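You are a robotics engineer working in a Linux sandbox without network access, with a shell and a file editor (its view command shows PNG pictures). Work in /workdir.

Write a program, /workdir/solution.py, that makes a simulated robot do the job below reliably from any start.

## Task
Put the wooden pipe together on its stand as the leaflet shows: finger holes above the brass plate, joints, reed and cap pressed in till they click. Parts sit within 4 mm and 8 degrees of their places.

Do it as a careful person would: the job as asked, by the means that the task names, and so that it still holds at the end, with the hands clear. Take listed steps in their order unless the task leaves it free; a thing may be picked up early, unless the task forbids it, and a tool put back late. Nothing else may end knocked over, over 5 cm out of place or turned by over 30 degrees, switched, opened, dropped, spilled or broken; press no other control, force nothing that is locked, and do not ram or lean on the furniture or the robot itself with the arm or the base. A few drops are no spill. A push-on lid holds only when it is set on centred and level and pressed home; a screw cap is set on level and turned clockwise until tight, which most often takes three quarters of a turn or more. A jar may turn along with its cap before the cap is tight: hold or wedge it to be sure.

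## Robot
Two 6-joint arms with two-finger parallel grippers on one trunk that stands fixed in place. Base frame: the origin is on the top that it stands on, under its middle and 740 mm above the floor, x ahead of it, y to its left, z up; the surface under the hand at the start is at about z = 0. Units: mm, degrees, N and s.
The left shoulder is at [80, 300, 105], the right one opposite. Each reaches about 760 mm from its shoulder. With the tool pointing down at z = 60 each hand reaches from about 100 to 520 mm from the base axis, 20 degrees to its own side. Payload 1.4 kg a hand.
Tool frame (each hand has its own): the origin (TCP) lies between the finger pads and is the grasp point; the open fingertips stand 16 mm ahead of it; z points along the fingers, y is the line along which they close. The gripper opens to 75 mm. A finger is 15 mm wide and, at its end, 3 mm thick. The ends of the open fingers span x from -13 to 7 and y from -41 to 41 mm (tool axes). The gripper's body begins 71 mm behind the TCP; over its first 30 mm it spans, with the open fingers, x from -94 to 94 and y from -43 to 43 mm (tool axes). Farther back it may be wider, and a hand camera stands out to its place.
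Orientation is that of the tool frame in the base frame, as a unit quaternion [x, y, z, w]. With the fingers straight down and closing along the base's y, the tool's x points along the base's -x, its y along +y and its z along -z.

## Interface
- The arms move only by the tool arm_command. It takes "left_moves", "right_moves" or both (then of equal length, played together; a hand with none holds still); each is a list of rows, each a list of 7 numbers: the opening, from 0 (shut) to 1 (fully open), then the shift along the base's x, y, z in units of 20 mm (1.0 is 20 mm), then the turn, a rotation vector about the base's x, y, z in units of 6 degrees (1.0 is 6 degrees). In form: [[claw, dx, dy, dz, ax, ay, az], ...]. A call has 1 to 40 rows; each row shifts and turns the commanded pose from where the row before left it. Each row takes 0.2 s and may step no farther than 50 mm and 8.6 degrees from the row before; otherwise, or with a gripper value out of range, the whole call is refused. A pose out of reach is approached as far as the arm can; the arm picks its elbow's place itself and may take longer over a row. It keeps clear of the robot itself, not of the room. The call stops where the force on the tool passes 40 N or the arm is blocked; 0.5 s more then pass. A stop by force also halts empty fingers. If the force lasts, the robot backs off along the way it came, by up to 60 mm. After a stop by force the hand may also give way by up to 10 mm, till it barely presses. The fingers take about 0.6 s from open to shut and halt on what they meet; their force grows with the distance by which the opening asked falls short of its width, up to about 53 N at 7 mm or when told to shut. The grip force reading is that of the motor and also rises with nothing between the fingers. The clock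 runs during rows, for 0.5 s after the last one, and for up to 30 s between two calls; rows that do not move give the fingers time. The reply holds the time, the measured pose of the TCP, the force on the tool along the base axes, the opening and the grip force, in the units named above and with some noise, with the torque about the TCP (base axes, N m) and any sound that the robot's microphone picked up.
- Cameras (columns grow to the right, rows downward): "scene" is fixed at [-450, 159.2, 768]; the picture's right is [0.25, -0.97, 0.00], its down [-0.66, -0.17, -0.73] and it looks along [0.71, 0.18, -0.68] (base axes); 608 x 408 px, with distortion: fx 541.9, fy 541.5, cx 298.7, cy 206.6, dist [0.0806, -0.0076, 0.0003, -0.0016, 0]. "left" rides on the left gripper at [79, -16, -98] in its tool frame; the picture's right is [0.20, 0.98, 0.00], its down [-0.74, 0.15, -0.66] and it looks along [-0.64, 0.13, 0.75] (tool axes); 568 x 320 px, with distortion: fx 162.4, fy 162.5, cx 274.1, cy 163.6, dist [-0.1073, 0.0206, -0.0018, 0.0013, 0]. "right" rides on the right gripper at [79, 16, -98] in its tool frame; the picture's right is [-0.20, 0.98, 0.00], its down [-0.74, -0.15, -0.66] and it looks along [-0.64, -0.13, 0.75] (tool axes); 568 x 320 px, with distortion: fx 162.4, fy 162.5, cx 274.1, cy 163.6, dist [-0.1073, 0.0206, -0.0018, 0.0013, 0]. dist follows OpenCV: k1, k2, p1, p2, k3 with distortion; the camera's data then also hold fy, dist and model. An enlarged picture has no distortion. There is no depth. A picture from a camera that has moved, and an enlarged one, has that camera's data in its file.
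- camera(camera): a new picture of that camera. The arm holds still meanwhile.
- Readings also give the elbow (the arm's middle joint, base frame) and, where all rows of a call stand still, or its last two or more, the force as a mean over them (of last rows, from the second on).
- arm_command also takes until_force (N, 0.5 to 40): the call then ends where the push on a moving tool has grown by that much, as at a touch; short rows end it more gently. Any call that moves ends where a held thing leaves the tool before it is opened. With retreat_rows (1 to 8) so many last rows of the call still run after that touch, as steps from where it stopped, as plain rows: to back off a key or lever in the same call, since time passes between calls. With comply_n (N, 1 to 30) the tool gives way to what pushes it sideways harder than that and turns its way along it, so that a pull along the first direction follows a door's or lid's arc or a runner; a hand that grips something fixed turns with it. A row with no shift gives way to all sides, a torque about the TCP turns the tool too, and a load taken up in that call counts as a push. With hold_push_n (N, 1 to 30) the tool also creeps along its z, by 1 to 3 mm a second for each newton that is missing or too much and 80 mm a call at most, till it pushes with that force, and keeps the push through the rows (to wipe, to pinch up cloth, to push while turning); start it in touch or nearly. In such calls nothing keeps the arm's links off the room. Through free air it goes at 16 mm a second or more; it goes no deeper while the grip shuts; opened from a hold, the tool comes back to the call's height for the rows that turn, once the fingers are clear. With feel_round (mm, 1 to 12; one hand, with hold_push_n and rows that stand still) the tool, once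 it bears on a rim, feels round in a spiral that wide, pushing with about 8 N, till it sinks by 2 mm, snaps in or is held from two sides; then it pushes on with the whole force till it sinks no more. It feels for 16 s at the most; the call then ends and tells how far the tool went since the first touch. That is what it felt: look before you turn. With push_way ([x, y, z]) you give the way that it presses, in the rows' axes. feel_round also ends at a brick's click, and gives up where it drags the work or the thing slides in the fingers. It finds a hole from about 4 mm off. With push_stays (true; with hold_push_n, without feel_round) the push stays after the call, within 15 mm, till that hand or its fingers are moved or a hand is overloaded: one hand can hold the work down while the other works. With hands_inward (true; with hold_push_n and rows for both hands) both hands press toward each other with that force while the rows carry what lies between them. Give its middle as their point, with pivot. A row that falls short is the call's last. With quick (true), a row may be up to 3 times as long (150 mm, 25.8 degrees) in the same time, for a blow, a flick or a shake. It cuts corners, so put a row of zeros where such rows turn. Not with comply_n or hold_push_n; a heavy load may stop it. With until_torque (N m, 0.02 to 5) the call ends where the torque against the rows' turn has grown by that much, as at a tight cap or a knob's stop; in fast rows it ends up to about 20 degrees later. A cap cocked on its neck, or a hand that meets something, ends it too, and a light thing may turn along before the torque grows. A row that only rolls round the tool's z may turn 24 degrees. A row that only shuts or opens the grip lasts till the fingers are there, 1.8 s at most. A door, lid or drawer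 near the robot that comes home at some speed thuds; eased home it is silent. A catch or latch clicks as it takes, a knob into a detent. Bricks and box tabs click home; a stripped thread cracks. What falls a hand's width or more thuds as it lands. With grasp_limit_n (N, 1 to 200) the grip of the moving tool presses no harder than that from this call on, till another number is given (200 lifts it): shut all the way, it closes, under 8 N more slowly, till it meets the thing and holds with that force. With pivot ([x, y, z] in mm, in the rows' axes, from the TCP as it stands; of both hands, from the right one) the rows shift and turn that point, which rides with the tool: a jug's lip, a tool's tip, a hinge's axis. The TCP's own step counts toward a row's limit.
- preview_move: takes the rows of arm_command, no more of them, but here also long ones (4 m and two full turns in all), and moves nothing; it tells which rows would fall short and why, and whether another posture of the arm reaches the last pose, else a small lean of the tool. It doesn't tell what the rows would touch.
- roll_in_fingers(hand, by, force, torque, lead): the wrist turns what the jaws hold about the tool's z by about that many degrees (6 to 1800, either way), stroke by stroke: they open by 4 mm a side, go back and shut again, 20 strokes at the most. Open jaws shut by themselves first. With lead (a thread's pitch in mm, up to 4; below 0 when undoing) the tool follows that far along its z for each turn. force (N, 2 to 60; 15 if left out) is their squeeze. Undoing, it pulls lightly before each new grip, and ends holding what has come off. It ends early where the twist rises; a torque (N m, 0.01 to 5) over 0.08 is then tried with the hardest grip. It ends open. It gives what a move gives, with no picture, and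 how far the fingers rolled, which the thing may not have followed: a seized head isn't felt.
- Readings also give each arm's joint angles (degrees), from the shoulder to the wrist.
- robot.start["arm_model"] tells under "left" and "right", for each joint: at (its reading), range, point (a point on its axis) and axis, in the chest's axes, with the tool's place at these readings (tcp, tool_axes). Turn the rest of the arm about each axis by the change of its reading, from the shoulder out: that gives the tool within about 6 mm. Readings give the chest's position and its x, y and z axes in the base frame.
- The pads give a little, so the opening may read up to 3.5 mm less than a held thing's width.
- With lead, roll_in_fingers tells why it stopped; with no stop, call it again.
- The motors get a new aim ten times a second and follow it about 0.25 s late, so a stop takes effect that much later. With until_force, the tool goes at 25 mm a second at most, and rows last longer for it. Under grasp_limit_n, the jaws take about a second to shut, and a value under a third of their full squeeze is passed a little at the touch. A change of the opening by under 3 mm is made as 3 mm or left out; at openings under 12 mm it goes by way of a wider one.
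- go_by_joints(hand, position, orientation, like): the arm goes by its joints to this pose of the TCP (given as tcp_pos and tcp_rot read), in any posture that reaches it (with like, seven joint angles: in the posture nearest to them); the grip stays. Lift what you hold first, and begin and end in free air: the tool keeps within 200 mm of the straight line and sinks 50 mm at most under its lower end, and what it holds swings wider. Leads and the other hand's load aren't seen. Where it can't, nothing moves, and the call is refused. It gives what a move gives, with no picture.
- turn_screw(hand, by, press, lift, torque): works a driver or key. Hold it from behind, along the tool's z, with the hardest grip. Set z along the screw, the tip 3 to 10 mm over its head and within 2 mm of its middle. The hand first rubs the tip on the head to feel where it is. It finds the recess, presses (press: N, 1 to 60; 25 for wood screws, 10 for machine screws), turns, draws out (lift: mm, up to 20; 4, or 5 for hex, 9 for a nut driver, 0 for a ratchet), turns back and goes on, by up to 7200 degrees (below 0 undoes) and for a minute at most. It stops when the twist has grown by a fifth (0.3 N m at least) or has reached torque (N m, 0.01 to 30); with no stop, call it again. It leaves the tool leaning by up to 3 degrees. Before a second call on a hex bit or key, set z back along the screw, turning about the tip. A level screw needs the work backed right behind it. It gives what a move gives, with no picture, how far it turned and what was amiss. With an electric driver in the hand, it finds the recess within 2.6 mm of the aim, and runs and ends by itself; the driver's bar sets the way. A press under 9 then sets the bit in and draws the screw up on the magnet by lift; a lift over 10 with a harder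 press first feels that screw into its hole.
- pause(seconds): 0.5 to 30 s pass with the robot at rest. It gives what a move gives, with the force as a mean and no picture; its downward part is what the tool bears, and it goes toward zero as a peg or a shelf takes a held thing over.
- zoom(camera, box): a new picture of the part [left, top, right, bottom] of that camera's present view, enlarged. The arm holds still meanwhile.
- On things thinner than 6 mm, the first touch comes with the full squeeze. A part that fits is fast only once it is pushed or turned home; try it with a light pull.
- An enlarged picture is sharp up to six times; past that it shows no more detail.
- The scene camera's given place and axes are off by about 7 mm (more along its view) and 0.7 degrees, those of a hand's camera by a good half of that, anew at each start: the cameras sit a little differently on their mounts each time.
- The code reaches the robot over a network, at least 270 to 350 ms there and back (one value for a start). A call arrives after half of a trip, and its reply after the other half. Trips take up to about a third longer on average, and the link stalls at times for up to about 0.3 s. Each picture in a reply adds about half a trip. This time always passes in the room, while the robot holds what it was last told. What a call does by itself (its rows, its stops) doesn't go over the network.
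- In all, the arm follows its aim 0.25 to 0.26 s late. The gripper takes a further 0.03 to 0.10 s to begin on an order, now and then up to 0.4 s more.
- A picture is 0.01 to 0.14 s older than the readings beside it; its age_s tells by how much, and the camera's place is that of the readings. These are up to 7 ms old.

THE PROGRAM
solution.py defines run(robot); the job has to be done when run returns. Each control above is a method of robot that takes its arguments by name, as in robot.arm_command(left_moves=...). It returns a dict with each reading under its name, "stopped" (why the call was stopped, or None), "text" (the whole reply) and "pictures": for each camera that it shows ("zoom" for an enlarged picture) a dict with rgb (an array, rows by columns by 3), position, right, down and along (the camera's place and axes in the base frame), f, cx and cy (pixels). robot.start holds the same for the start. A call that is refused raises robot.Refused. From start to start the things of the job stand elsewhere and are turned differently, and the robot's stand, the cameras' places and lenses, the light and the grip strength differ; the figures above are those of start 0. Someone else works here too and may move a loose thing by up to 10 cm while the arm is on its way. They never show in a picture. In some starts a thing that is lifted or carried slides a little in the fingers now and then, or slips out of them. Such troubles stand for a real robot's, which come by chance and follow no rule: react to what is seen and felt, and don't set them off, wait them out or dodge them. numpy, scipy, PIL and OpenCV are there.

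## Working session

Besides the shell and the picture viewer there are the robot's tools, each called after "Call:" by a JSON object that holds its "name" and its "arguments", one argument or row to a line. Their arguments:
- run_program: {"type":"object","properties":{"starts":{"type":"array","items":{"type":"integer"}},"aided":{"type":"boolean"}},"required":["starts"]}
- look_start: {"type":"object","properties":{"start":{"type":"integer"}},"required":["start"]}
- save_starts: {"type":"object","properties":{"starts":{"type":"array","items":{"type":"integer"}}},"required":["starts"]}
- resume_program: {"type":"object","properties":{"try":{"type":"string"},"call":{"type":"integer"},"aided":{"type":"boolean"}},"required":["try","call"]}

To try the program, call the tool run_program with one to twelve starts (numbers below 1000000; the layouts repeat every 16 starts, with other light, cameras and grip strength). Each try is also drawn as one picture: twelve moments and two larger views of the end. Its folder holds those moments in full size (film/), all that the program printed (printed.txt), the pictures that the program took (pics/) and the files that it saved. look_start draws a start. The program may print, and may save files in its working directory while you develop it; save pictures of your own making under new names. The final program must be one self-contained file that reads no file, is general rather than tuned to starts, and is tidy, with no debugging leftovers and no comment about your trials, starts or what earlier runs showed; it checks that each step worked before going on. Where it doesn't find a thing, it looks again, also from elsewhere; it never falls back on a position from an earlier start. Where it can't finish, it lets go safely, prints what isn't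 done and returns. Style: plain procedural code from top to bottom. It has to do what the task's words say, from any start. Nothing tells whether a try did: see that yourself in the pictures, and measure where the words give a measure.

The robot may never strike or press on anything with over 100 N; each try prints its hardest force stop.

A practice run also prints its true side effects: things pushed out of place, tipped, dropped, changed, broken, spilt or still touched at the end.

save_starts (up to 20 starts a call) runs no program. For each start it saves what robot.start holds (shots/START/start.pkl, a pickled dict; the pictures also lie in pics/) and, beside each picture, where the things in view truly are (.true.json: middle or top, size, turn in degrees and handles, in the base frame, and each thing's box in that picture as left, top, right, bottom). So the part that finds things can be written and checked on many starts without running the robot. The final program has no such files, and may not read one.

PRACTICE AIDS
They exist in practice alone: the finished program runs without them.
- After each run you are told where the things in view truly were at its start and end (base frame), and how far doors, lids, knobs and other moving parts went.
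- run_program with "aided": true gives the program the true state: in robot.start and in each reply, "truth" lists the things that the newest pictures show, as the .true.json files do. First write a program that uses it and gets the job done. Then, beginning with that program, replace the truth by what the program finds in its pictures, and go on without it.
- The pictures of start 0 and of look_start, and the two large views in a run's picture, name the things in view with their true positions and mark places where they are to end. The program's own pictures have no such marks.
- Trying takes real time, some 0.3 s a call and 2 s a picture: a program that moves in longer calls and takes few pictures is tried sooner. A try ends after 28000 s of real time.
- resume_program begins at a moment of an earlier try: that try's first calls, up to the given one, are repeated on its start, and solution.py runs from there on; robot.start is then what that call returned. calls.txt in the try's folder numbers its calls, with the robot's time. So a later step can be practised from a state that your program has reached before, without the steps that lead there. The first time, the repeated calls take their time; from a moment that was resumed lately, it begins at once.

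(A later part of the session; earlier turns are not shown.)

```bash
cd /workdir; ls; ls src runs | head -100; wc -l src/*.py
```

```text
__pycache__
calib0.py
calib1.py
calib2.py
calib3.py
calib4.py
calib5.py
calib6.py
dev.py
ed.py
harness.py
kin.py
mont.py
pics
pipe.py
runs
shape.py
shape2.py
shape3.py
shots
show.py
solution.py
src
start0
stiff1.py
t_area.py
t_ask.py
t_base.py
t_boot.py
t_c57.py
t_cal.py
t_cast.py
t_col.py
t_col2.py
t_col3.py
t_crop.py
t_d.py
t_det.py
t_dis.py
t_drop.py
t_e.py
t_end.py
t_first.py
t_flex.py
t_fp.py
t_h.py
t_holes.py
t_holes2.py
t_hv.py
t_j.py
t_k.py
t_l64.py
t_lay.py
t_leaf.py
t_lean.py
t_leash.py
t_lint.py
t_log.py
t_map.py
t_moved.py
t_off.py
t_off2.py
t_over.py
t_p.py
t_plan.py
t_plan2.py
t_plan3.py
t_plan4.py
t_plan5.py
t_r.py
t_reed.py
t_reedshape.py
t_roll.py
t_ry.py
t_ry2.py
t_sc.py
t_self.py
t_self2.py
t_slide.py
t_slip.py
t_snap.py
t_t.py
t_tone.py
t_tr.py
t_util.py
t_v1.py
t_v2.py
t_v3.py
t_view.py
t_why.py
t_x.py
t_x2.py
tmp
vis.py
runs:
002_start0
003_start0
004_start12
004_start15
004_start4
004_start8
005_start0
005_start1
005_start10
005_start13
005_start14
005_start2
005_start3
005_start4
005_start6
005_start7
005_start8
005_start9
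006_start10
006_start12
007_start11
007_start12
007_start2
007_start7
008_start4
008_start8
009_start3
009_start4
009_start7
009_start8
010_start8
011_start8
012_start8
013_start0
013_start1
013_start10
013_start11
013_start2
013_start3
013_start4
013_start5
013_start6
013_start7
013_start8
013_start9
014_start1
015_start1
015_start12
015_start13
015_start14
015_start15
015_start2
015_start8
015_start9
016_start14
017_start14
018_start16
018_start17
018_start18
018_start19
018_start20
018_start21
018_start22
018_start23
018_start28
018_start29
018_start30
018_start31
019_start24
019_start25
019_start26
019_start27
019_start34
019_start35
019_start36
019_start37
019_start39
019_start44
019_start45
019_start46
025_start46
026_start48
026_start49
026_start50
026_start51
026_start52
026_start53
026_start54
026_start55
026_start56
026_start57
026_start58
026_start59
027_start60
027_start61
027_start62
027_start63
027_start64
027_start65
   102 src/a_head.py
   159 src/b_shapes.py
   128 src/c_arm.py
    88 src/d_outline.py
   165 src/e_picture.py
    85 src/f_estimate.py
   107 src/g_find.py
   108 src/h_paths.py
   133 src/i_moves.py
   192 src/j_look.py
   131 src/k_close.py
   221 src/l_grasp.py
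   410 src/m_fit.py
    86 src/z_run.py
  2115 total
```

```bash
cd /workdir; cat src/a_*.py src/b_*.py src/c_*.py
```

```text
"""Put the wooden pipe together on its stand.

The things are found by their colours and outlines. Every outline that is seen
also refines a model of how the arm and the cameras differ from their readings,
and all moves are planned in that corrected frame (z = 0 is the table).
Units: mm, degrees, N. Poses are 4 x 4 matrices; most helpers take stacks of them.
"""
from types import SimpleNamespace

import cv2
import numpy as np
from scipy.sparse.csgraph import dijkstra
from scipy.spatial import ConvexHull
from scipy.spatial.transform import Rotation

X, Y, Z = 0, 1, 2
UP = np.array([0.0, 0.0, 1.0])


# ---------------------------------------------------------------- geometry

def unit(v):
    return v / np.maximum(np.linalg.norm(v, axis=-1, keepdims=True), 1e-9)


def flip(matrix):
    return np.swapaxes(matrix, -1, -2)


def wrap(angle, period=360):
    return (angle + period / 2) % period - period / 2


def bearing(v):
    return np.degrees(np.arctan2(v[..., 1], v[..., 0]))


def pose(rotation, place):
    place = np.asarray(place, float)
    out = np.zeros(np.broadcast_shapes(rotation.shape[:-2], place.shape[:-1]) + (4, 4))
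    out[..., :3, :3], out[..., :3, 3], out[..., 3, 3] = rotation, place, 1
    return out


def shift(x, y, z):
    return pose(np.eye(3), np.stack(np.broadcast_arrays(x, y, z), -1))


def turn(axis, angle):
    c, s = np.cos(np.radians(angle)), np.sin(np.radians(angle))
    i, j = (axis + 1) % 3, (axis + 2) % 3
    out = np.zeros(np.shape(angle) + (4, 4)) + np.eye(4)
    out[..., i, i], out[..., i, j], out[..., j, i], out[..., j, j] = c, -s, s, c
    return out


def inverse(T):
    back = flip(T[..., :3, :3])
    return pose(back, -(back @ T[..., :3, 3:])[..., 0])


def carry(T, points):
    """Points of the frame T in its parent frame."""
    return np.asarray(points, float) @ flip(T[..., :3, :3]) + T[..., None, :3, 3]


def moved(T, twist):
    """T shifted by twist[:3] and turned about its own origin by twist[3:]."""
    twist = np.asarray(twist, float)
    spin = Rotation.from_rotvec(twist[..., 3:], degrees=True).as_matrix()
    return pose(spin @ T[..., :3, :3], T[..., :3, 3] + twist[..., :3])


def gap(T, start):
    """The twist that moves start to T."""
    spin = Rotation.from_matrix(T[..., :3, :3] @ flip(start[..., :3, :3])).as_rotvec(degrees=True)
    return np.concatenate([T[..., :3, 3] - start[..., :3, 3], spin], -1)


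def lever(offset):
    """Maps a twist about a point to the same twist about that point plus offset."""
    out = np.zeros(offset.shape[:-1] + (6, 6)) + np.eye(6)
    out[..., :3, 3:] = np.radians(flip(np.cross(np.eye(3), offset[..., None, :])))
    return out


def axes_of(T):
    """Maps a twist in the axes of T to its parent's axes."""
    out = np.zeros(T.shape[:-2] + (6, 6))
    out[..., :3, :3] = out[..., 3:, 3:] = T[..., :3, :3]
    return out


def grid(*values):
    return [a.ravel() for a in np.meshgrid(*values, indexing="ij")]


def ring(radius, height, count=12):
    angle = np.arange(count) * 2 * np.pi / count
    return np.c_[radius * np.cos(angle), radius * np.sin(angle), np.full(count, height)]


# ---------------------------------------------------------------- the things

def lathe(*profile):
    """A turned solid, from its (radius, height) profile, walked anticlockwise."""
    profile = np.array(profile, float)
    walls = ConvexHull(np.r_[profile, profile * [-1, 1]]).equations
    return {"profile": profile, "walls": walls[walls[:, 0] > -1e-6]}


def block(corners):
    """A convex solid. A ridge holds its two ends and the planes that meet in it."""
    hull = ConvexHull(np.array(corners, float))
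    planes = hull.equations
    ridges = [np.r_[hull.points[np.delete(triangle, k)].ravel(), planes[i], planes[j]]
              for i, triangle in enumerate(hull.simplices) for k, j in enumerate(hull.neighbors[i])
              if j > i and planes[i, :3] @ planes[j, :3] < 0.9999]
    return {"planes": np.unique(planes.round(6), axis=0), "ridges": np.array(ridges)}


def mirrored(*corners):
    return [(i * x, j * y, z) for x, y, z in corners for i in (1, -1) for j in (1, -1)]


def slab(x, y, height, bevel):
    levels = [(bevel, bevel, 0), (0, bevel, bevel), (bevel, 0, bevel)]
    levels += [(u, v, height - h) for u, v, h in levels]
    return block(mirrored(*[(x - u, y - v, h) for u, v, h in levels]))


def mark(*corners):
    """The border of a patch on a top face."""
    return {"border": np.array(corners + corners[:1], float)}


def stem(low, high, count=5):
    return np.linspace([0, 0, low], [0, 0, high], count)


def patch(xs, ys, zs):
    return np.column_stack(grid(xs, ys, zs))


def lying(middle, height, tilt=90):
    return shift(0, 0, height) @ turn(Y, tilt) @ shift(0, 0, -middle)


def frame_of(x, y, z):
    return np.array([(x * i, y * j, z) for i in (-1, -0.5, 0, 0.5, 1) for j in (-1, -0.5, 0, 0.5, 1)
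                     if max(abs(i), abs(j)) == 1])


def shape(solids, paint, halo, rests):
    """paint: points that show a colour from any side; halo: points just outside;
    rests: the ways it can stand or lie over the origin."""
    corners = np.concatenate([
        np.concatenate([ring(r, h, 6) for r, h in solid["profile"] if r > 0]) if "profile" in solid
        else np.linspace(solid["ridges"][:, :3], solid["ridges"][:, 3:6], 5).reshape(-1, 3)
        for solid in solids if "border" not in solid])
    middle = (corners.min(0) + corners.max(0)) / 2
    return SimpleNamespace(solids=solids, paint=paint, halo=halo, rests=rests, corners=corners, middle=middle,
                           size=np.linalg.norm(corners - middle, axis=1).max(), height=corners[:, 2].max(),
                           turned=all("profile" in solid for solid in solids))


def sleeve(radius, *heights):
    return np.concatenate([ring(radius, h, 6) for h in heights])


def on_board(us, vs, out=0):
    """Points of the leaflet's sloping board, across it and up it."""
    return carry(shift(0, -94.5, 0) @ turn(X, 60), patch(us, vs, out))


# Mean and spread of brightness, redness and yellowness, against the table's.
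COLOURS = {
    "table": ((-0.1, 0, 0), (0.3, 0.04, 0.045)), "white": ((0.28, -0.14, -0.18), (0.25, 0.05, 0.06)),
    "stone": ((0, -0.16, -0.25), (0.25, 0.05, 0.06)), "brass": ((-0.4, 0.09, 0.62), (0.55, 0.13, 0.27)),
    "cherry": ((-0.05, 0.12, 0.15), (0.25, 0.05, 0.06)), "boxwood": ((-0.05, 0.02, 0.29), (0.45, 0.08, 0.13)),
    "steel": ((-0.2, -0.11, -0.13), (0.55, 0.06, 0.08)), "red": ((-0.6, 0.8, 0.1), (0.5, 0.3, 0.2)),
    "green": ((-1.1, -0.45, 0.22), (0.5, 0.25, 0.15)), "cane": ((0.15, -0.05, 0.05), (0.3, 0.05, 0.07)),
    "black": ((-1.2, -0.1, -0.17), (0.45, 0.07, 0.1)), "lit boxwood": ((0.32, -0.06, 0.12), (0.08, 0.035, 0.07))}
STANDING = np.eye(4)
SHAPES = {
    "leaflet": shape(
        [block(np.r_[on_board([-211, 211], [0, 299]), on_board([-211, 211], [3, 299], -1.5)])],
        [("white", on_board([-195, -120, -40, 40, 120, 195], [12, 130, 255]))],
        np.r_[patch([-180, -90, 0, 90, 180], [-116], 0), on_board([-232, 232], [15, 50])], [STANDING]),
    "stand": shape(
        [slab(60, 60, 22, 1.9), lathe((0, 22), (8.2, 22), (8.2, 67), (6.2, 69), (0, 69)),
         mark((-35, -57, 22.5), (35, -57, 22.5), (35, -44, 22.5), (-35, -44, 22.5))],
        [("stone", np.r_[patch([-48, 48], [-48, 0, 48], 22), patch([-24, 24], [-24, 24, 48], 22)]),
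         ("brass", patch([-22, 0, 22], [-50.5], 22))],
        frame_of(76, 76, 11), [STANDING]),
    "rack": shape(
        [slab(85, 28, 24, 1)],
        [("cherry", patch([-78, -32, 32, 78], [-18, 0, 18], 24))],
        np.r_[frame_of(100, 45, 12), patch([-98, 98], [-12, 12], 24)], [STANDING]),
    "bell": shape(
        [lathe((0, 0), (35.1, 0), (35.1, 2.3), (29.1, 8.9), (22.8, 15.4), (17.4, 26.1), (16.5, 36.3), (16.5, 45.7),
               (16.7, 52), (13.2, 52), (13.2, 64), (10.3, 64), (10.3, 40), (0, 40))],
        [("boxwood", np.r_[ring(22, 8, 6), stem(15, 40, 3)])], np.r_[ring(45, 4), ring(27, 45, 6)],
        [STANDING, lying(32, 23.1, 109.5)]),
    "wide ferrule": shape(
        [lathe((14.15, 0), (17, 0), (17, 11.8), (14.15, 11.8))],
        [("steel", np.r_[ring(15.5, 11, 8), ring(15.5, 5, 8)])], ring(25, 6), [STANDING, lying(5.9, 17)]),
    "thick joint": shape(
        [lathe((0, 0), (6.25, 0), (8.7, 2.9), (8.7, 17.4), (16, 17.4), (16, 20.8), (14.4, 26.4), (12.95, 86.5),
               (13.55, 95), (10.55, 95), (10.55, 107), (8.2, 107), (8.2, 80), (0, 80))],
        [("boxwood", stem(30, 98, 7)), ("red", stem(7, 9, 1))], sleeve(22, 20, 55, 90),
        [lying(53.5, 15, 91), STANDING]),
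    "narrow ferrule": shape(
        [lathe((11.6, 0), (14.5, 0), (14.5, 11.8), (11.6, 11.8))],
        [("brass", np.r_[ring(13, 11, 8), ring(13, 5, 8)])], ring(22, 6), [STANDING, lying(5.9, 14.5)]),
    "slim joint": shape(
        [lathe((0, 0), (4.5, 0), (6.7, 2.9), (6.7, 17.4), (13.5, 17.4), (13.5, 20.8), (12.2, 25.8), (11, 86.3),
               (11.7, 95), (8, 95), (8, 107), (4, 107), (4, 90), (0, 90))],
        [("boxwood", stem(30, 98, 7))], sleeve(20, 40, 65, 90), [shift(0, 0, 7), lying(53.5, 12.7, 91), STANDING]),
    "reed": shape(
        [lathe((0, 0), (2.6, 0), (2.6, 13), (4.75, 13), (4.75, 22.2), (3.2, 26), (0, 26)),
         block(mirrored((3.8, 0, 26), (0, 2.8, 26), (5.6, 0, 33.8), (0, 1.6, 33.8), (5.9, 0, 43), (0, 0.6, 43)))],
        [("green", stem(17, 21, 2)), ("cane", stem(34, 38, 1))], sleeve(13, 20, 36),
        [shift(0, 0, 11), lying(21.5, 4.8) @ turn(Z, 90)]),
    "cap": shape(
        [lathe((0, 45), (8.4, 45), (8.4, 1.1), (9.3, 0), (12.05, 0), (11.9, 47.5), (8.55, 53), (0, 53))],
        [("black", stem(8, 45))], np.r_[sleeve(20, 10, 43), stem(-14, 67, 2)], [lying(26.5, 12), STANDING]),
}
LEAFLET_BACK = turn(X, 60)[:3, :3] @ -UP
RACKED = ("slim joint", "reed")
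TOPS = {"stand": 22, "rack": 24}  # heights of the flat tops on which a part may come to lie
# Turns after which a thing has nearly the same outline.
TWINS = {"stand": turn(Z, np.arange(0, 360, 90)), "reed": turn(Z, np.arange(0, 180, 30)),
         "cap": np.array([STANDING, shift(0, 0, 53) @ turn(X, 180)])}
# Radius and height of each finger hole. They face a joint's -y, as the plate does the stand's.
HOLES = {"thick joint": [(13.85, 40), (13.35, 60), (12.85, 79)],
         "slim joint": [(11.4, 34), (11.1, 50), (10.8, 66), (10.5, 81)]}


def fitting(on, seat, entry, clicks):
    """A part goes on another: it meets it at the height entry and is home at seat."""
    return SimpleNamespace(on=on, seat=seat, entry=entry, clicks=clicks)


def hold(width, heights, pinch=(-2, 5), squeeze=60, lowest=0):
    """The fingers take a thing at one of the heights, where it has that width, with their point pinch (x, z).
    Where their tips would get under the height lowest, they take it a little higher."""
    ways = np.column_stack(np.broadcast_arrays(heights, *pinch, lowest))
    return SimpleNamespace(width=width, height=heights[0], ways=ways, squeeze=squeeze)


STEPS = {
    "bell": fitting("stand", 24, 69, False), "wide ferrule": fitting("bell", 52, 64, False),
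    "thick joint": fitting("bell", 46.6, 64, True), "narrow ferrule": fitting("thick joint", 95, 107, False),
    "slim joint": fitting("thick joint", 89.6, 107, True), "reed": fitting("slim joint", 94, 107, True),
    "cap": fitting("slim joint", 95, 137, True)}
HOLDS = {
    "stand": hold(16.4, [54]), "bell": hold(33, [42]), "wide ferrule": hold(34, [8], (1, 11.5), 30, 2.5),
    "thick joint": hold(27, [42, 56, 70, 82]), "narrow ferrule": hold(29, [8], (1, 11.5), 30, 2.5),
    "slim joint": hold(23, [42, 58, 74], (-2, 7)), "cap": hold(24, [24, 34], (-2, 8)),
    "reed": hold(9.5, [21, 17.5, 17.5, 17.5], ([1, 1, 4.5, -6.5], 12.5), 60, [16.5, 13, 0, 0])}
# ---------------------------------------------------------------- the arm

# Joints: yaw, shoulder, elbow, wrist pitch, wrist swing, roll.
LINKS = [((0, 0, 0), Z), ((20, 0, 0), Y), ((0, 0, 264), Y), ((-60, 0, 245), Y), ((-0.7, 0, 73.7), X), ((0, 0, 0), Z)]
HAND = (44.5, 0, 166.6)
LOW = np.array([-148, -88, 2, -88, -88, -118])
HIGH = np.array([148, 118, 175, 88, 88, 118])
# Degrees per N m by which a joint trails its aim, and by which it bends unseen by the readings.
GIVE = np.array([0.19, 0.19, 0.155, 5.2, 5.2, 5.2])
FLEX = np.array([0.05, 0.05, 0.105, 0.22, 0.5, 0.5])

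# What is calibrated, with what to expect of it: joint offsets (6), shoulder gain and
# sag of three joints (4), then twists of the arm's base, the hand camera and the scene camera.
ERRORS, ERROR_SPREAD = np.array([
    (0, 0.7), (0.3, 0.6), (-0.9, 0.9), (0, 3), (0, 2), (0, 2.6), (0.45, 0.25), (0.18, 0.1), (0.17, 0.12), (0.58, 0.15),
    (0, 10), (0, 4), (-2.5, 3.5), (-0.2, 0.35), (-0.75, 0.4), (0, 0.05),
    *[(0, 3.5)] * 3, *[(0, 0.35)] * 3, *[(0, 7)] * 3, *[(0, 0.6)] * 3]).T
BENDS, BASE, MOUNT, SCENE = slice(0, 10), slice(10, 16), slice(16, 22), slice(22, 28)


def frames(joints, base):
    """The frames of the six links and of the tool."""
    out = [base]
    for j, (offset, axis) in enumerate(LINKS):
        out.append(out[-1] @ shift(*offset) @ turn(axis, joints[..., j]))
    return np.stack(out[1:] + [out[-1] @ shift(*HAND)], -3)


def solve_joints(tool, base):
    """Joint angles that give a tool pose; nan where it is too far away."""
    wrist = inverse(base) @ tool @ inverse(shift(*HAND))
    yaw = bearing(wrist[..., :3, 3])
    wrist = shift(-20, 0, 0) @ turn(Z, -yaw) @ wrist
    pitch = np.degrees(np.arctan2(wrist[..., 0, 2], wrist[..., 2, 2])) % 360
    swing = -np.degrees(np.arcsin(np.clip(wrist[..., 1, 2], -1, 1)))
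    roll = bearing((turn(X, -swing) @ turn(Y, -pitch) @ wrist)[..., 0])
    reach = wrist[..., :3, 3] - turn(Y, pitch)[..., :3, :3] @ LINKS[4][0]
    upper, fore = LINKS[2][0][2], np.hypot(60, 245)
    cosine = ((reach ** 2).sum(-1) - upper ** 2 - fore ** 2) / (2 * upper * fore)
    bend = np.arccos(np.where(np.abs(cosine) < 1, cosine, np.nan))
    shoulder = np.degrees(np.arctan2(reach[..., 0], reach[..., 2])
                          - np.arctan2(fore * np.sin(bend), upper + fore * np.cos(bend)))
    elbow = np.degrees(bend + np.arctan2(60, 245))
    return np.stack([yaw, shoulder, elbow, pitch - shoulder - elbow, swing, roll], -1)


def leeway(joints):
    """Degrees to the nearest joint limit."""
    return np.nan_to_num(np.minimum(joints - LOW, HIGH - joints).min(-1), nan=-99)


def wrist_radius(joints):
    """The wrist's distance from the arm's upright axis. Near that axis the readings are poor."""
    return np.linalg.norm(frames(joints, np.eye(4))[..., 4, :2, 3], axis=-1)


def joint_twists(chain, point):
    """How a degree of each joint moves the hand about a point (one column for each joint)."""
    axes = np.stack([chain[..., j, :3, axis] for j, (_, axis) in enumerate(LINKS)], -2)
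    arms = point[..., None, :] - chain[..., :6, :3, 3]
    return flip(np.concatenate([np.radians(np.cross(axes, arms)), axes], -1))


def bend_terms(joints):
    """Maps the calibration's first ten values to the error of each joint."""
    chain = frames(joints, np.eye(4))
    elbow, wrist, swing = (chain[..., j, :3, 3] for j in (2, 3, 4))
    weights = [(1.0, (elbow + wrist) / 2), (0.45, (wrist + swing) / 2), (0.9, swing + 50 * chain[..., 5, :3, 2])]
    terms = np.zeros(joints.shape + (10,)) + np.eye(6, 10)
    terms[..., 1, 6] = np.radians(joints[..., 1] + 10)
    for k, j in enumerate((2, 3, 4)):
        moment = sum(np.cross(at - chain[..., j, :3, 3], -mass * UP) for mass, at in weights[k:])
        terms[..., j, 7 + k] = (moment * chain[..., j, :3, LINKS[j][1]]).sum(-1) / 100
    return terms


def true_frames(w, joints):
    return frames(joints + bend_terms(joints) @ w.errors[BENDS], moved(w.base, w.errors[BASE]))


def true_tool(w, joints):
    return true_frames(w, joints)[..., -1, :, :]


def joints_for(w, tool):
    """The joint readings at which the tool truly has this pose."""
    true = joints = solve_joints(tool, moved(w.base, w.errors[BASE]))
    for _ in range(2):
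        joints = true - bend_terms(joints) @ w.errors[BENDS]
    return joints


def aim(azimuth, tilt):
    """The tool leaning from straight down toward an azimuth, with the fingers closing level."""
    return turn(Z, azimuth) @ turn(Y, 180 - tilt)


def beads(start, end, count):
    return np.linspace(start, end, count)


# The robot as balls (x, y, z, radius): one finger when shut, the gripper, and the links.
FINGER = np.concatenate([beads((7 - r, r, z, r), (x + r, r, z, r), count) for x, z, r, count in (
    (-9, 13.5, 2.5, 3), (-12, 8, 3, 3), (-17, 1, 4, 3), (-23, -8, 5.5, 3), (-33, -19, 7.5, 3),
    (-46, -32, 10.5, 3), (-66, -45, 14, 3), (-96, -62, 18, 4))])
GRIPPER = np.r_[
    np.c_[patch([-80, -46, -12], [-24, 24], -90), np.full(6, 22)],
    beads((-44.5, 0, -110, 34), (-44.5, 0, -170, 38), 3), beads((0, 0, -120, 8), (60, 0, -108, 8), 5)]
FOREARM = np.r_[beads((0, 0, 0, 48), (-60, 0, 60, 40), 2), beads((-60, 0, 105, 32), (-60, 0, 245, 38), 4)]
UPPER_ARM = beads((0, 0, 0, 45), (0, 0, 220, 38), 6)
WRIST = np.array([(0, 0, 35, 38), (0, 0, 74, 42), (-35, 0, 74, 40)])


def placed(T, balls):
    centres = carry(T, balls[:, :3])
    return np.concatenate([centres, np.broadcast_to(balls[:, 3:], centres.shape[:-1] + (1,))], -1)


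def finger_balls(opening):
    finger = FINGER + [0, opening / 2, 0, 0]
    return np.r_[finger, finger * [1, -1, 1, 1]]


def body_balls(w, chain):
    """Gripper, camera, wrist, forearm and upper arm."""
    gripper = np.r_[GRIPPER, [[*w.mount[:3, 3] + [6, 0, -7], 21]]]
    parts = ((6, gripper), (3, WRIST), (2, FOREARM), (1, UPPER_ARM))
    return np.concatenate([placed(chain[..., j, :, :], balls) for j, balls in parts], -2)
```

```bash
cd /workdir; cat src/d_*.py src/e_*.py src/f_*.py src/g_*.py
```

```text
# ---------------------------------------------------------------- outlines

def behind_lathe(profile, points, eye):
    ray = eye - points
    length = np.linalg.norm(ray, axis=1, keepdims=True)
    ray = ray / length
    (r, h), (dr, dh) = profile.T, (np.roll(profile, -1, 0) - profile).T
    dh = np.where(np.abs(dh) < 1e-3, 1e-3, dh)
    start, rate = (points[:, 2:] - h) / dh, ray[:, 2:] / dh
    radius, growth = r + dr * start, dr * rate
    a = (ray[:, :2] ** 2).sum(1, keepdims=True) - growth ** 2
    b = (ray[:, :2] * points[:, :2]).sum(1, keepdims=True) - radius * growth
    square = b * b - a * ((points[:, :2] ** 2).sum(1, keepdims=True) - radius ** 2)
    t = (np.multiply.outer([1, -1], np.sqrt(np.abs(square))) - b) / np.where(np.abs(a) < 1e-12, 1e-12, a)
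    return ((square > 0) & (t > 1.5) & (t < length) & (np.abs(start + rate * t - 0.5) <= 0.5)).any((0, 2))


def behind_block(planes, points, eye):
    rate = unit(eye - points) @ planes[:, :3].T
    t = -(points @ planes[:, :3].T + planes[:, 3]) / np.where(np.abs(rate) < 1e-9, 1e-9, rate)
    enter, leave = np.where(rate < 0, t, -1e9).max(1), np.where(rate >= 0, t, 1e9).min(1)
    return (leave > np.maximum(enter, 0) + 0.7) & (enter < np.linalg.norm(eye - points, axis=1))


def behind_solids(solids, points, eye):
    hidden = np.zeros(len(points), bool)
    for solid in solids:
        if "profile" in solid:
            hidden |= behind_lathe(solid["profile"], points, eye)
        elif "planes" in solid:
            hidden |= behind_block(solid["planes"], points, eye)
    return hidden


def behind_balls(balls, points, eye):
    """For each point and ball, whether the ball hides the point."""
    offset, ray = balls[:, :3] - eye, points - eye
    along = np.clip(ray @ offset.T / (ray ** 2).sum(1, keepdims=True), 0, 1)
    return ((along[..., None] * ray[:, None] - offset) ** 2).sum(2) < balls[:, 3] ** 2


def dotted(starts, ends, step):
    """Points along straight lines, with their directions."""
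    counts = np.maximum(1, (np.linalg.norm(ends - starts, axis=1) / step).astype(int))
    line = np.repeat(np.arange(len(counts)), counts)
    share = (np.arange(counts.sum()) - (np.cumsum(counts) - counts)[line] + 0.5) / counts[line]
    return starts[line] + (ends - starts)[line] * share[:, None], unit(ends - starts)[line]


def lathe_edges(profile, eye, step):
    following = np.roll(profile, -1, 0)
    normals = unit(following - profile)[:, ::-1] * [1, -1]
    distance, facing = np.hypot(*eye[:2]) + 1e-6, np.arctan2(eye[1], eye[0])
    edges = []
    for (r, h), (r2, h2), normal, before in zip(profile, following, normals, np.roll(normals, 1, 0)):
        cosine = (r - normal[1] / normal[0] * (eye[2] - h)) / distance if normal[0] > 0.05 else 1
        if abs(cosine) < 1:
            angle = facing + np.arccos(cosine) * np.array([1, -1])
            out = np.c_[np.cos(angle), np.sin(angle), [0, 0]]
            edges.append(dotted(out * r + UP * h, out * r2 + UP * h2, step))
        if r > 0:
            rim = ring(r, h, max(8, int(2 * np.pi * r / step)))
            view = np.c_[rim[:, :2] @ eye[:2] / r - r, eye[2] - rim[:, 2]]
            first, second = view @ before > 0, view @ normal > 0
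            convex = before[0] * normal[1] > before[1] * normal[0]
            keep = (first & second & (before @ normal < 0.75)) | ((first ^ second) & convex)
            edges.append((rim[keep], np.cross(UP, rim[keep]) / r))
    return edges


def outline(name, eye, step):
    """Points on the edges of a thing that show from eye (in its frame), and the edges' directions."""
    edges = []
    for solid in SHAPES[name].solids:
        if "profile" in solid:
            edges += lathe_edges(solid["profile"], eye, step)
        elif "border" in solid:
            if unit(eye - solid["border"][0])[2] > 0.2:
                edges.append(dotted(solid["border"][:-1], solid["border"][1:], step))
        else:
            ridges = solid["ridges"]
            first, second = ridges[:, 6:10] @ [*eye, 1] > 0, ridges[:, 10:] @ [*eye, 1] > 0
            sharp = (ridges[:, 6:9] * ridges[:, 10:13]).sum(1) < 0.5
            ridges = ridges[(first ^ second) | (first & second & sharp)]
            edges.append(dotted(ridges[:, :3], ridges[:, 3:6], step))
    points, directions = (np.concatenate(part) for part in zip(*edges))
    shown = ~behind_solids(SHAPES[name].solids, points, eye)
    return points[shown], directions[shown]
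# ---------------------------------------------------------------- pictures

TONES = np.array([[1 / 3, 1 / 3, 1 / 3], [1.2, -1.2, 0], [0.6, 0.6, -1.2]], np.float32)
SHADES = np.array([[1 / 3, 1 / 3, 1 / 3], [1, -1, 0], [0, 1, -1]], np.float32)
TABLE = patch(np.arange(150, 451, 15), np.arange(-450, 451, 15), 0)
TINTS = np.arange(-0.05, 0.41, 0.01)


def given_pose(raw):
    axes = np.array([raw["right"], raw["down"], raw["along"]]).T
    return pose(Rotation.from_matrix(axes).as_matrix(), raw["position"])


def read_picture(w, raw, by_hand):
    """An undistorted picture with its edge maps and the posture it was taken in."""
    joints = solve_joints(given_pose(raw) @ inverse(w.mount), w.base) if by_hand else w.joints
    tones = cv2.GaussianBlur(25 * np.sqrt(raw["rgb"].astype(np.float32) + 10) @ TONES.T, (0, 0), 0.8)
    dx, dy = cv2.Sobel(tones, -1, 1, 0) / 8, cv2.Sobel(tones, -1, 0, 1) / 8
    grain = np.dstack([(dx * dx - dy * dy).sum(2), (2 * dx * dy).sum(2)])
    grain /= np.linalg.norm(grain, axis=2, keepdims=True) + 40
    pic = SimpleNamespace(rgb=raw["rgb"], tones=tones, grain=cv2.GaussianBlur(grain, (0, 0), 1.2), focal=raw["f"],
                          centre=np.array([raw["cx"], raw["cy"]]), by_hand=by_hand, joints=joints,
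                          opening=w.opening, colours=None)
    pic.tint = table_tint(w, pic)
    return pic


def table_tint(w, pic):
    """The redness and yellowness that a camera gives the table: the commonest warm ones that it has seen there."""
    uv = pixels(pic, carry(inverse(camera_of(w, pic.joints, pic.by_hand)), TABLE))
    seen = np.log(sample(pic.rgb, uv[within(pic, uv)]) + 12.0) @ SHADES[1:].T
    w.tints[int(pic.by_hand)] += np.histogram2d(*seen.T, [np.r_[TINTS, 0.41] - 0.005] * 2)[0]
    tints = np.column_stack(grid(TINTS, TINTS))
    counts = cv2.GaussianBlur(w.tints[int(pic.by_hand)], (0, 0), 1.5).ravel()
    return tints[np.argmax(counts * np.exp(6 * np.minimum(tints.sum(1), 0.45)))]


def camera_of(w, joints, by_hand=True):
    by_hand = np.asarray(by_hand)[..., None, None]
    return np.where(by_hand, true_tool(w, joints) @ moved(w.mount, w.errors[MOUNT]), moved(w.scene, w.errors[SCENE]))


def pixels(pic, points):
    """Where points of the camera's frame show."""
    return points[..., :2] / np.maximum(points[..., 2:], 1e-3) * pic.focal + pic.centre


def within(pic, uv, border=3):
    return ((uv > border) & (uv < np.array(pic.rgb.shape[1::-1]) - 1 - border)).all(-1)


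def sample(image, uv):
    flat = np.clip(uv, -1e4, 1e4).reshape(-1, 2).astype(np.float32)
    rows = np.resize(flat, (len(flat) // 1024 + 1, 1024, 2))
    values = cv2.remap(image, rows, None, cv2.INTER_LINEAR).reshape(rows.shape[0] * 1024, -1)
    return values[:len(flat)].reshape(uv.shape[:-1] + image.shape[2:])


def in_sight(w, name, points, eye, joints, opening):
    """Which points of a thing are hidden neither by the robot nor by other things."""
    balls = robot_balls(w, joints, opening)
    hidden = behind_balls(balls[np.linalg.norm(balls[:, :3] - eye, axis=1) > balls[:, 3] + 15], points, eye).any(1)
    for other in w.things:
        T, form = place_of(w, other), SHAPES[other]
        if other != name and behind_balls(np.c_[carry(T, [form.middle]), form.size], points, eye).any():
            hidden |= behind_solids(form.solids, carry(inverse(T), points), carry(inverse(T), [eye])[0])
    return ~hidden


def robot_balls(w, joints, opening):
    chain = true_frames(w, joints)
    return np.r_[placed(chain[-1], finger_balls(opening)), body_balls(w, chain), w.idle] + [0, 0, 0, 1.5]


def shown_edges(w, pic, name, seen):
    """The outline of a thing whose pose in the camera's frame is seen, and the share of it that shows."""
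    camera = camera_of(w, pic.joints, pic.by_hand)
    step = max(3 * np.linalg.norm(seen[:3, 3]) / pic.focal, SHAPES[name].size / 30)
    points, directions = outline(name, inverse(seen)[:3, 3], step)
    keep = within(pic, pixels(pic, carry(seen, points)))
    keep[keep] = in_sight(w, name, carry(camera @ seen, points[keep]), camera[:3, 3], pic.joints, pic.opening)
    return points[keep], directions[keep], keep.sum() / max(len(keep), 1)


def edges_in_picture(pic, seen, points, directions):
    """Pixels and normals of edge points."""
    uv = pixels(pic, carry(seen, points))
    return uv, unit(pixels(pic, carry(seen, points + 0.05 * directions)) - uv)[..., ::-1] * [1, -1]


def grain_match(pic, uv, normals):
    """How well the picture's edges run along an outline."""
    doubled = np.stack([normals[..., 0] ** 2 - normals[..., 1] ** 2, 2 * normals.prod(-1)], -1)
    return (sample(pic.grain, uv) * doubled).sum(-1).mean(-1)


def nearest_edges(pic, uv, normals, reach):
    """The offset along each normal to the likeliest edge, and a weight for it."""
    steps = np.arange(-reach - 2, reach + 3)
    line = uv[:, None] + normals[:, None] * steps[:, None]
    aside = normals[:, None, ::-1] * [1.5, -1.5]
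    tones = sample(pic.tones, np.array([line - aside, line, line + aside])).mean(0)
    slope = np.linalg.norm(tones[:, 2:] - tones[:, :-2], axis=2) / 2
    here, steps = slope[:, 1:-1], steps[2:-2]
    merit = (here >= slope[:, :-2]) * (here >= slope[:, 2:]) * here / (here + 12) * np.exp(-(steps / reach) ** 2)
    best, row = merit.argmax(1), np.arange(len(uv))
    a, b, c = (slope[row, best + k] for k in range(3))
    offsets = steps[best] + np.clip(0.5 * (a - c) / np.minimum(a - 2 * b + c, -1e-6), -0.5, 0.5)
    return offsets, (merit[row, best] > 0) * within(pic, uv) * b * b / (b * b + 16)


def slide(pic, seen, uv, normals, reach):
    """Swings a pose about the camera to where its outline matches best."""
    steps = np.arange(-(reach // 2), reach // 2 + 1) * 2.0
    shifts = np.column_stack(grid(steps, steps))
    every = len(uv) // 120 + 1
    merit = grain_match(pic, uv[::every] + shifts[:, None], normals[::every])
    best = shifts[np.argmax(merit * (1 - 0.15 * (shifts ** 2).sum(1) / reach ** 2))]
    rays = unit(np.c_[(uv.mean(0) + [[0, 0], best] - pic.centre) / pic.focal, [1, 1]])
    return pose(Rotation.from_rotvec(np.cross(*rays)).as_matrix(), [0, 0, 0]) @ seen


def swim(pic, seen, spread, point):
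    """By how many pixels a point of a thing may be off."""
    slopes = np.c_[np.eye(2), -point[:2] / point[2]] @ lever(point - seen[:3, 3])[:3] * pic.focal / point[2]
    return 3 * np.sqrt(np.linalg.eigvalsh(slopes @ spread @ slopes.T)[-1])


def fit_outline(w, pic, name, expected, spread, farthest=60):
    """Fits a thing's outline, from its expected pose in the camera's frame and that pose's covariance."""
    seen, form = expected, SHAPES[name]
    points, directions, share = shown_edges(w, pic, name, seen)
    if len(points) < 14:
        return None
    reach = int(min(swim(pic, seen, spread, carry(seen, points).mean(0)), farthest))
    if reach > 5:
        seen = slide(pic, seen, *edges_in_picture(pic, seen, points, directions), reach)
    prior = np.linalg.inv(spread)
    for k, reach in enumerate([8, 8, 6] * (reach > 10) + [5, 4, 3, 3, 2, 2, 2]):
        if k % 3 == 1:
            points, directions, share = shown_edges(w, pic, name, seen)
            if len(points) < 14:
                return None
        uv, normals = edges_in_picture(pic, seen, points, directions)
        offsets, weights = nearest_edges(pic, uv, normals, reach)
        at = carry(seen, points)
        slopes = np.c_[normals, -(normals * at[:, :2]).sum(1) / at[:, 2]] * pic.focal / at[:, 2:]
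        slopes = np.c_[slopes, np.radians(np.cross(at - seen[:3, 3], slopes))]
        step, pull = np.zeros(6), prior @ gap(expected, seen)
        for _ in range(3):
            trust = weights / (1 + ((offsets - slopes @ step) / (0.35 * reach)) ** 2) / reach
            information = slopes.T @ (slopes * trust[:, None])
            step = np.linalg.solve(information + prior, slopes.T @ (trust * offsets) + pull)
        before, seen = seen, moved(seen, step)
    middle, distance = at.mean(0), np.linalg.norm(at.mean(0))
    depth = unit(middle) * distance * (0.004 + 0.3 / np.linalg.norm(uv.std(0)))
    floor = np.diag([(0.1 + 0.001 * distance) ** 2] * 3 + [0.4 ** 2] * 3) * (50 if form.size > 200 else 1)
    floor[:3, :3] += np.outer(depth, depth)
    back = lever(before[:3, 3] - middle)
    information += 1e-4 * np.eye(6)
    return SimpleNamespace(
        seen=seen, about=before, offset=np.linalg.solve(information, slopes.T @ (trust * offsets)),
        information=np.linalg.inv(np.linalg.inv(information) + back @ floor @ back.T), share=share, count=len(uv),
        score=np.mean(weights * (np.abs(offsets - slopes @ step) < 1)), grain=grain_match(pic, uv, normals),
        joints=pic.joints, by_hand=pic.by_hand)
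# ---------------------------------------------------------------- where everything is

def clear_estimate(w):
    """things names each known thing's spot; faced holds those of which it is known which way they face."""
    w.errors, w.spread = ERRORS, np.diag(ERROR_SPREAD ** 2)
    w.things, w.spots, w.sightings, w.lost, w.faced = {}, [], [], {}, set()


def new_spot(name, T, slack, held=False):
    """An estimate of a thing's pose, unsure by slack; a held thing's pose is in the tool's frame."""
    arm = lever(-T[:3, :3] @ SHAPES[name].middle)
    spin = np.r_[0, 0, 0, T[:3, 2]] * SHAPES[name].turned  # an outline tells nothing of this turn
    root = arm @ (np.eye(6) - np.outer(spin, spin)) @ np.diag(slack)
    spread = root @ root.T + 0.1 * np.outer(spin, spin)
    return SimpleNamespace(pose=T, guess=T, slack=slack, spread=spread, prior=np.linalg.inv(spread), held=held,
                           coupling=np.zeros((6, len(ERRORS))), views=0)


def note(w, name, T, slack, held=False):
    """Starts a fresh estimate of a thing's pose."""
    w.spots.append(new_spot(name, T, slack, held))
    w.things[name] = len(w.spots) - 1
    w.lost.pop(name, None)


def spot_of(w, name):
    return w.spots[w.things[name]]


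def place_of(w, name):
    spot = spot_of(w, name)
    return true_tool(w, w.joints) @ spot.pose if spot.held else spot.pose


def predict(w, joints, by_hand, poses, held):
    """Poses in the camera's frame, with their slopes by the calibration and by the poses themselves."""
    chain, camera = true_frames(w, joints), camera_of(w, joints, by_hand)
    by_hand, held = (np.asarray(flag, float)[..., None, None] for flag in (by_hand, held))
    tool = chain[..., -1, :, :]
    thing = np.where(held, tool @ poses, poses)
    at = thing[..., :3, 3]
    by_arm = np.concatenate([joint_twists(chain, at) @ bend_terms(joints), lever(at - w.base[:3, 3])], -1)
    by_camera = lever(at - camera[..., :3, 3])
    slopes = [by_arm * (held - by_hand), -by_hand * by_camera @ axes_of(tool), (by_hand - 1) * by_camera]
    to_camera = flip(axes_of(camera))
    return (inverse(camera) @ thing, to_camera @ np.concatenate(slopes, -1),
            to_camera @ np.where(held, axes_of(tool), np.eye(6)))


def expect(w, pic, spot):
    """A thing's pose in the camera's frame, and its covariance."""
    seen, by_errors, by_pose = predict(w, pic.joints, pic.by_hand, spot.pose, spot.held)
    by_errors = by_errors - by_pose @ spot.coupling
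    spread = by_errors @ w.spread @ by_errors.T + by_pose @ spot.spread @ by_pose.T
    return seen, spread + np.diag([0.5] * 3 + [0.4] * 3) ** 2


def adjust(w):
    """Robust least squares over all sightings, for the calibration and all poses."""
    if not w.sightings:
        return
    index, joints, by_hand, about, offset, information = (
        np.array([getattr(s, key) for s in w.sightings])
        for key in ("spot", "joints", "by_hand", "about", "offset", "information"))
    poses, guesses, priors, held = (
        np.array([getattr(s, key) for s in w.spots]) for key in ("pose", "guess", "prior", "held"))
    count = len(ERRORS)
    for tolerance in (1000, 60, 15, 15):
        seen, by_errors, by_pose = predict(w, joints, by_hand, poses[index], held[index])
        miss = (offset - gap(seen, about))[..., None]
        slopes = np.concatenate([by_errors, by_pose, miss], -1)
        sums = np.zeros((len(poses), count + 7, count + 7))
        trusted = information / (1 + flip(miss) @ information @ miss / tolerance)
        np.add.at(sums, index, flip(slopes) @ trusted @ slopes)
        own = np.linalg.inv(sums[:, count:-1, count:-1] + priors)
        coupling = own @ sums[:, count:-1, :count]
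        pull = sums[:, count:-1, -1:] + priors @ gap(guesses, poses)[..., None]
        shared = (sums[:, :count, :count] - sums[:, :count, count:-1] @ coupling).sum(0)
        w.spread = np.linalg.inv(shared + np.diag(ERROR_SPREAD ** -2.0))
        step = w.spread @ ((sums[:, :count, -1:] - flip(coupling) @ pull).sum(0)[:, 0]
                           + (ERRORS - w.errors) / ERROR_SPREAD ** 2)
        w.errors = w.errors + step
        poses = moved(poses, (own @ pull)[..., 0] - coupling @ step)
    for spot, *values in zip(w.spots, poses, own, coupling):
        spot.pose, spot.spread, spot.coupling = values
# ---------------------------------------------------------------- finding things

def shades(pic):
    """Brightness, redness and yellowness of each pixel, as logarithms and against the table's."""
    values = np.log(cv2.GaussianBlur(pic.rgb.astype(np.float32), (0, 0), 1.0) + 12) @ SHADES.T
    few = values[::4, ::4].reshape(-1, 3)
    wood = few[np.linalg.norm(few[:, 1:] - pic.tint, axis=1) < 0.09]
    return values - np.float32(np.median(wood, 0) if len(wood) > 200 else [np.median(few[:, 0]), *pic.tint])


def colour_maps(pic):
    """For each colour, the chance that a pixel has it rather than the table's or another."""
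    if pic.colours is None:
        values = shades(pic)
        odds = {name: (1 + np.square((values - np.float32(mean)) / np.float32(spread)).sum(2) / 10) ** -6.5
                / np.float32(np.prod(spread)) for name, (mean, spread) in COLOURS.items()}
        odds["boxwood"] += odds.pop("lit boxwood")
        pic.colours = {name: odds[name] / (odds[name] + odds["table"] * (name != "table") + 4) for name in odds}
        ink = cv2.morphologyEx(values[..., 0], cv2.MORPH_BLACKHAT, np.ones((9, 9))) > 0.5
        pic.colours["white"] *= np.minimum(1, 40 * cv2.GaussianBlur(np.float32(ink), (0, 0), 16))
    return pic.colours


def free_pixels(w, pic, but=()):
    """A mask without the robot and without the things that are known."""
    to_camera = inverse(camera_of(w, pic.joints, pic.by_hand))
    mask = np.ones(pic.rgb.shape[:2], np.float32)
    for ball in placed(to_camera, robot_balls(w, pic.joints, pic.opening)):
        if ball[2] > ball[3] + 15:
            cv2.circle(mask, pixels(pic, ball[:3]).astype(int).tolist(), int(ball[3] * pic.focal / ball[2]), 0, -1)
    for other in w.things:
        corners = carry(to_camera @ place_of(w, other), SHAPES[other].corners)
        corners = corners[corners[:, 2] > 10]
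        if other not in but and len(corners):
            cv2.fillConvexPoly(mask, cv2.convexHull(pixels(pic, corners).astype(np.int32)), 0)
    return mask


def colour_match(pic, name, seen, mask=1):
    """How well a pose has the thing's colours inside and the table's around it."""
    form, maps = SHAPES[name], colour_maps(pic)

    def mean(image, points):
        return sample(image * mask, pixels(pic, carry(seen, points))).mean(-1)

    colour, points = form.paint[0]
    match = mean(maps[colour], points) * (0.4 + 0.6 * mean(maps["table"] * (1 - maps[colour]), form.halo)
                                          - 0.4 * mean(maps[colour], form.halo))
    for colour, points in form.paint[1:]:
        match = match * (0.6 + 0.4 * mean(maps[colour], points))
    return match


def proposals(w, pic, name, rest, centre, radius, mask):
    """The few poses within radius of centre at which the colours fit best."""
    form, to_camera = SHAPES[name], inverse(camera_of(w, pic.joints, pic.by_hand))
    colour, points = form.paint[0]
    anchor = carry(rest, points[len(points) // 2:])[0]
    step, far = np.clip(form.size / 12, 2.5, 15), radius + form.size
    places = patch(*(np.arange(c - far, c + far, step) for c in centre[:2]), anchor[2])
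    places = places[sample(colour_maps(pic)[colour] * mask, pixels(pic, carry(to_camera, places))) > 0.5]
    round_about = rest[2, 2] > 0.999 and form.turned
    yaws = np.arange(0, 360, 60 if round_about else 6 if form.size > 200 else 15)
    poses = pose(np.eye(3), places)[:, None] @ turn(Z, yaws) @ shift(*-anchor) @ rest
    poses = poses.reshape(-1, 4, 4)
    middles = carry(poses, [form.middle])[:, 0]
    keep = np.linalg.norm(middles[:, :2] - centre[:2], axis=1) < radius
    keep &= within(pic, pixels(pic, carry(to_camera, middles)), 8)
    if name == "leaflet":  # it stands ahead and shows its front to both the robot and the camera
        keep &= (middles[:, 0] > 200) & ((poses[:, :3, Y] * unit(middles)).sum(1) > 0.1)
        keep &= ((to_camera @ poses)[:, :3, :3] @ LEAFLET_BACK * unit(carry(to_camera, middles))).sum(1) > 0.2
    poses, middles = poses[keep], middles[keep]
    match = np.concatenate([colour_match(pic, name, to_camera @ part, mask)
                            for part in np.array_split(poses, len(poses) // 20000 + 1)])
    best = []
    while len(match) and match.max() > 0.15 and len(best) < (16 if form.size > 200 else 4):
        k = match.argmax()
        best.append(poses[k])
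        alike = round_about | ((poses[:, :3, :3] * poses[k, :3, :3]).sum((1, 2)) > 2.7)
        match[alike & (np.linalg.norm(middles - middles[k], axis=1) < min(form.size / 2, 40))] = 0
    return best


def seek(w, pic, name, rests, centre, radius, under=(), askew=False):
    """The best fit of a thing that rests within radius of centre, with its merit; or None.
    If it is askew, the rests only roughly give its height and tilt."""
    mask, camera, form = free_pixels(w, pic, under), camera_of(w, pic.joints, pic.by_hand), SHAPES[name]
    slack = [12] * 6 if askew else [3 + form.size / 20] * 2 + [0.5, 0.5, 0.5, 10]

    def fitted(T):
        fit = fit_outline(w, pic, name, *expect(w, pic, new_spot(name, T, slack)), farthest=12)
        if not fit or fit.share < (0.6 if form.size > 60 or name in RACKED else 0.8):
            return None
        fit.colour = colour_match(pic, name, fit.seen, mask)
        fit.merit = fit.score + fit.grain + 0.7 * fit.colour
        fit.pose = camera @ fit.seen
        if askew:
            return fit if -5 < carry(fit.pose, form.corners)[:, 2].min() < 35 else None
        middle, yaw = carry(fit.pose, [form.middle])[0], gap(fit.pose, T)[5]
        fit.pose = shift(*middle[:2], 0) @ turn(Z, yaw) @ shift(*-carry(T, [form.middle])[0, :2], 0) @ T
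        return fit

    fits = [fitted(T) for rest in rests for T in proposals(w, pic, name, rest, centre, radius, mask)]
    for _ in range(2):
        fits = sorted(filter(None, fits), key=lambda fit: -fit.merit)
        fits += [fitted(fit.pose) for fit in fits[:2]]
    return max(filter(None, fits), key=lambda fit: fit.merit, default=None)
```

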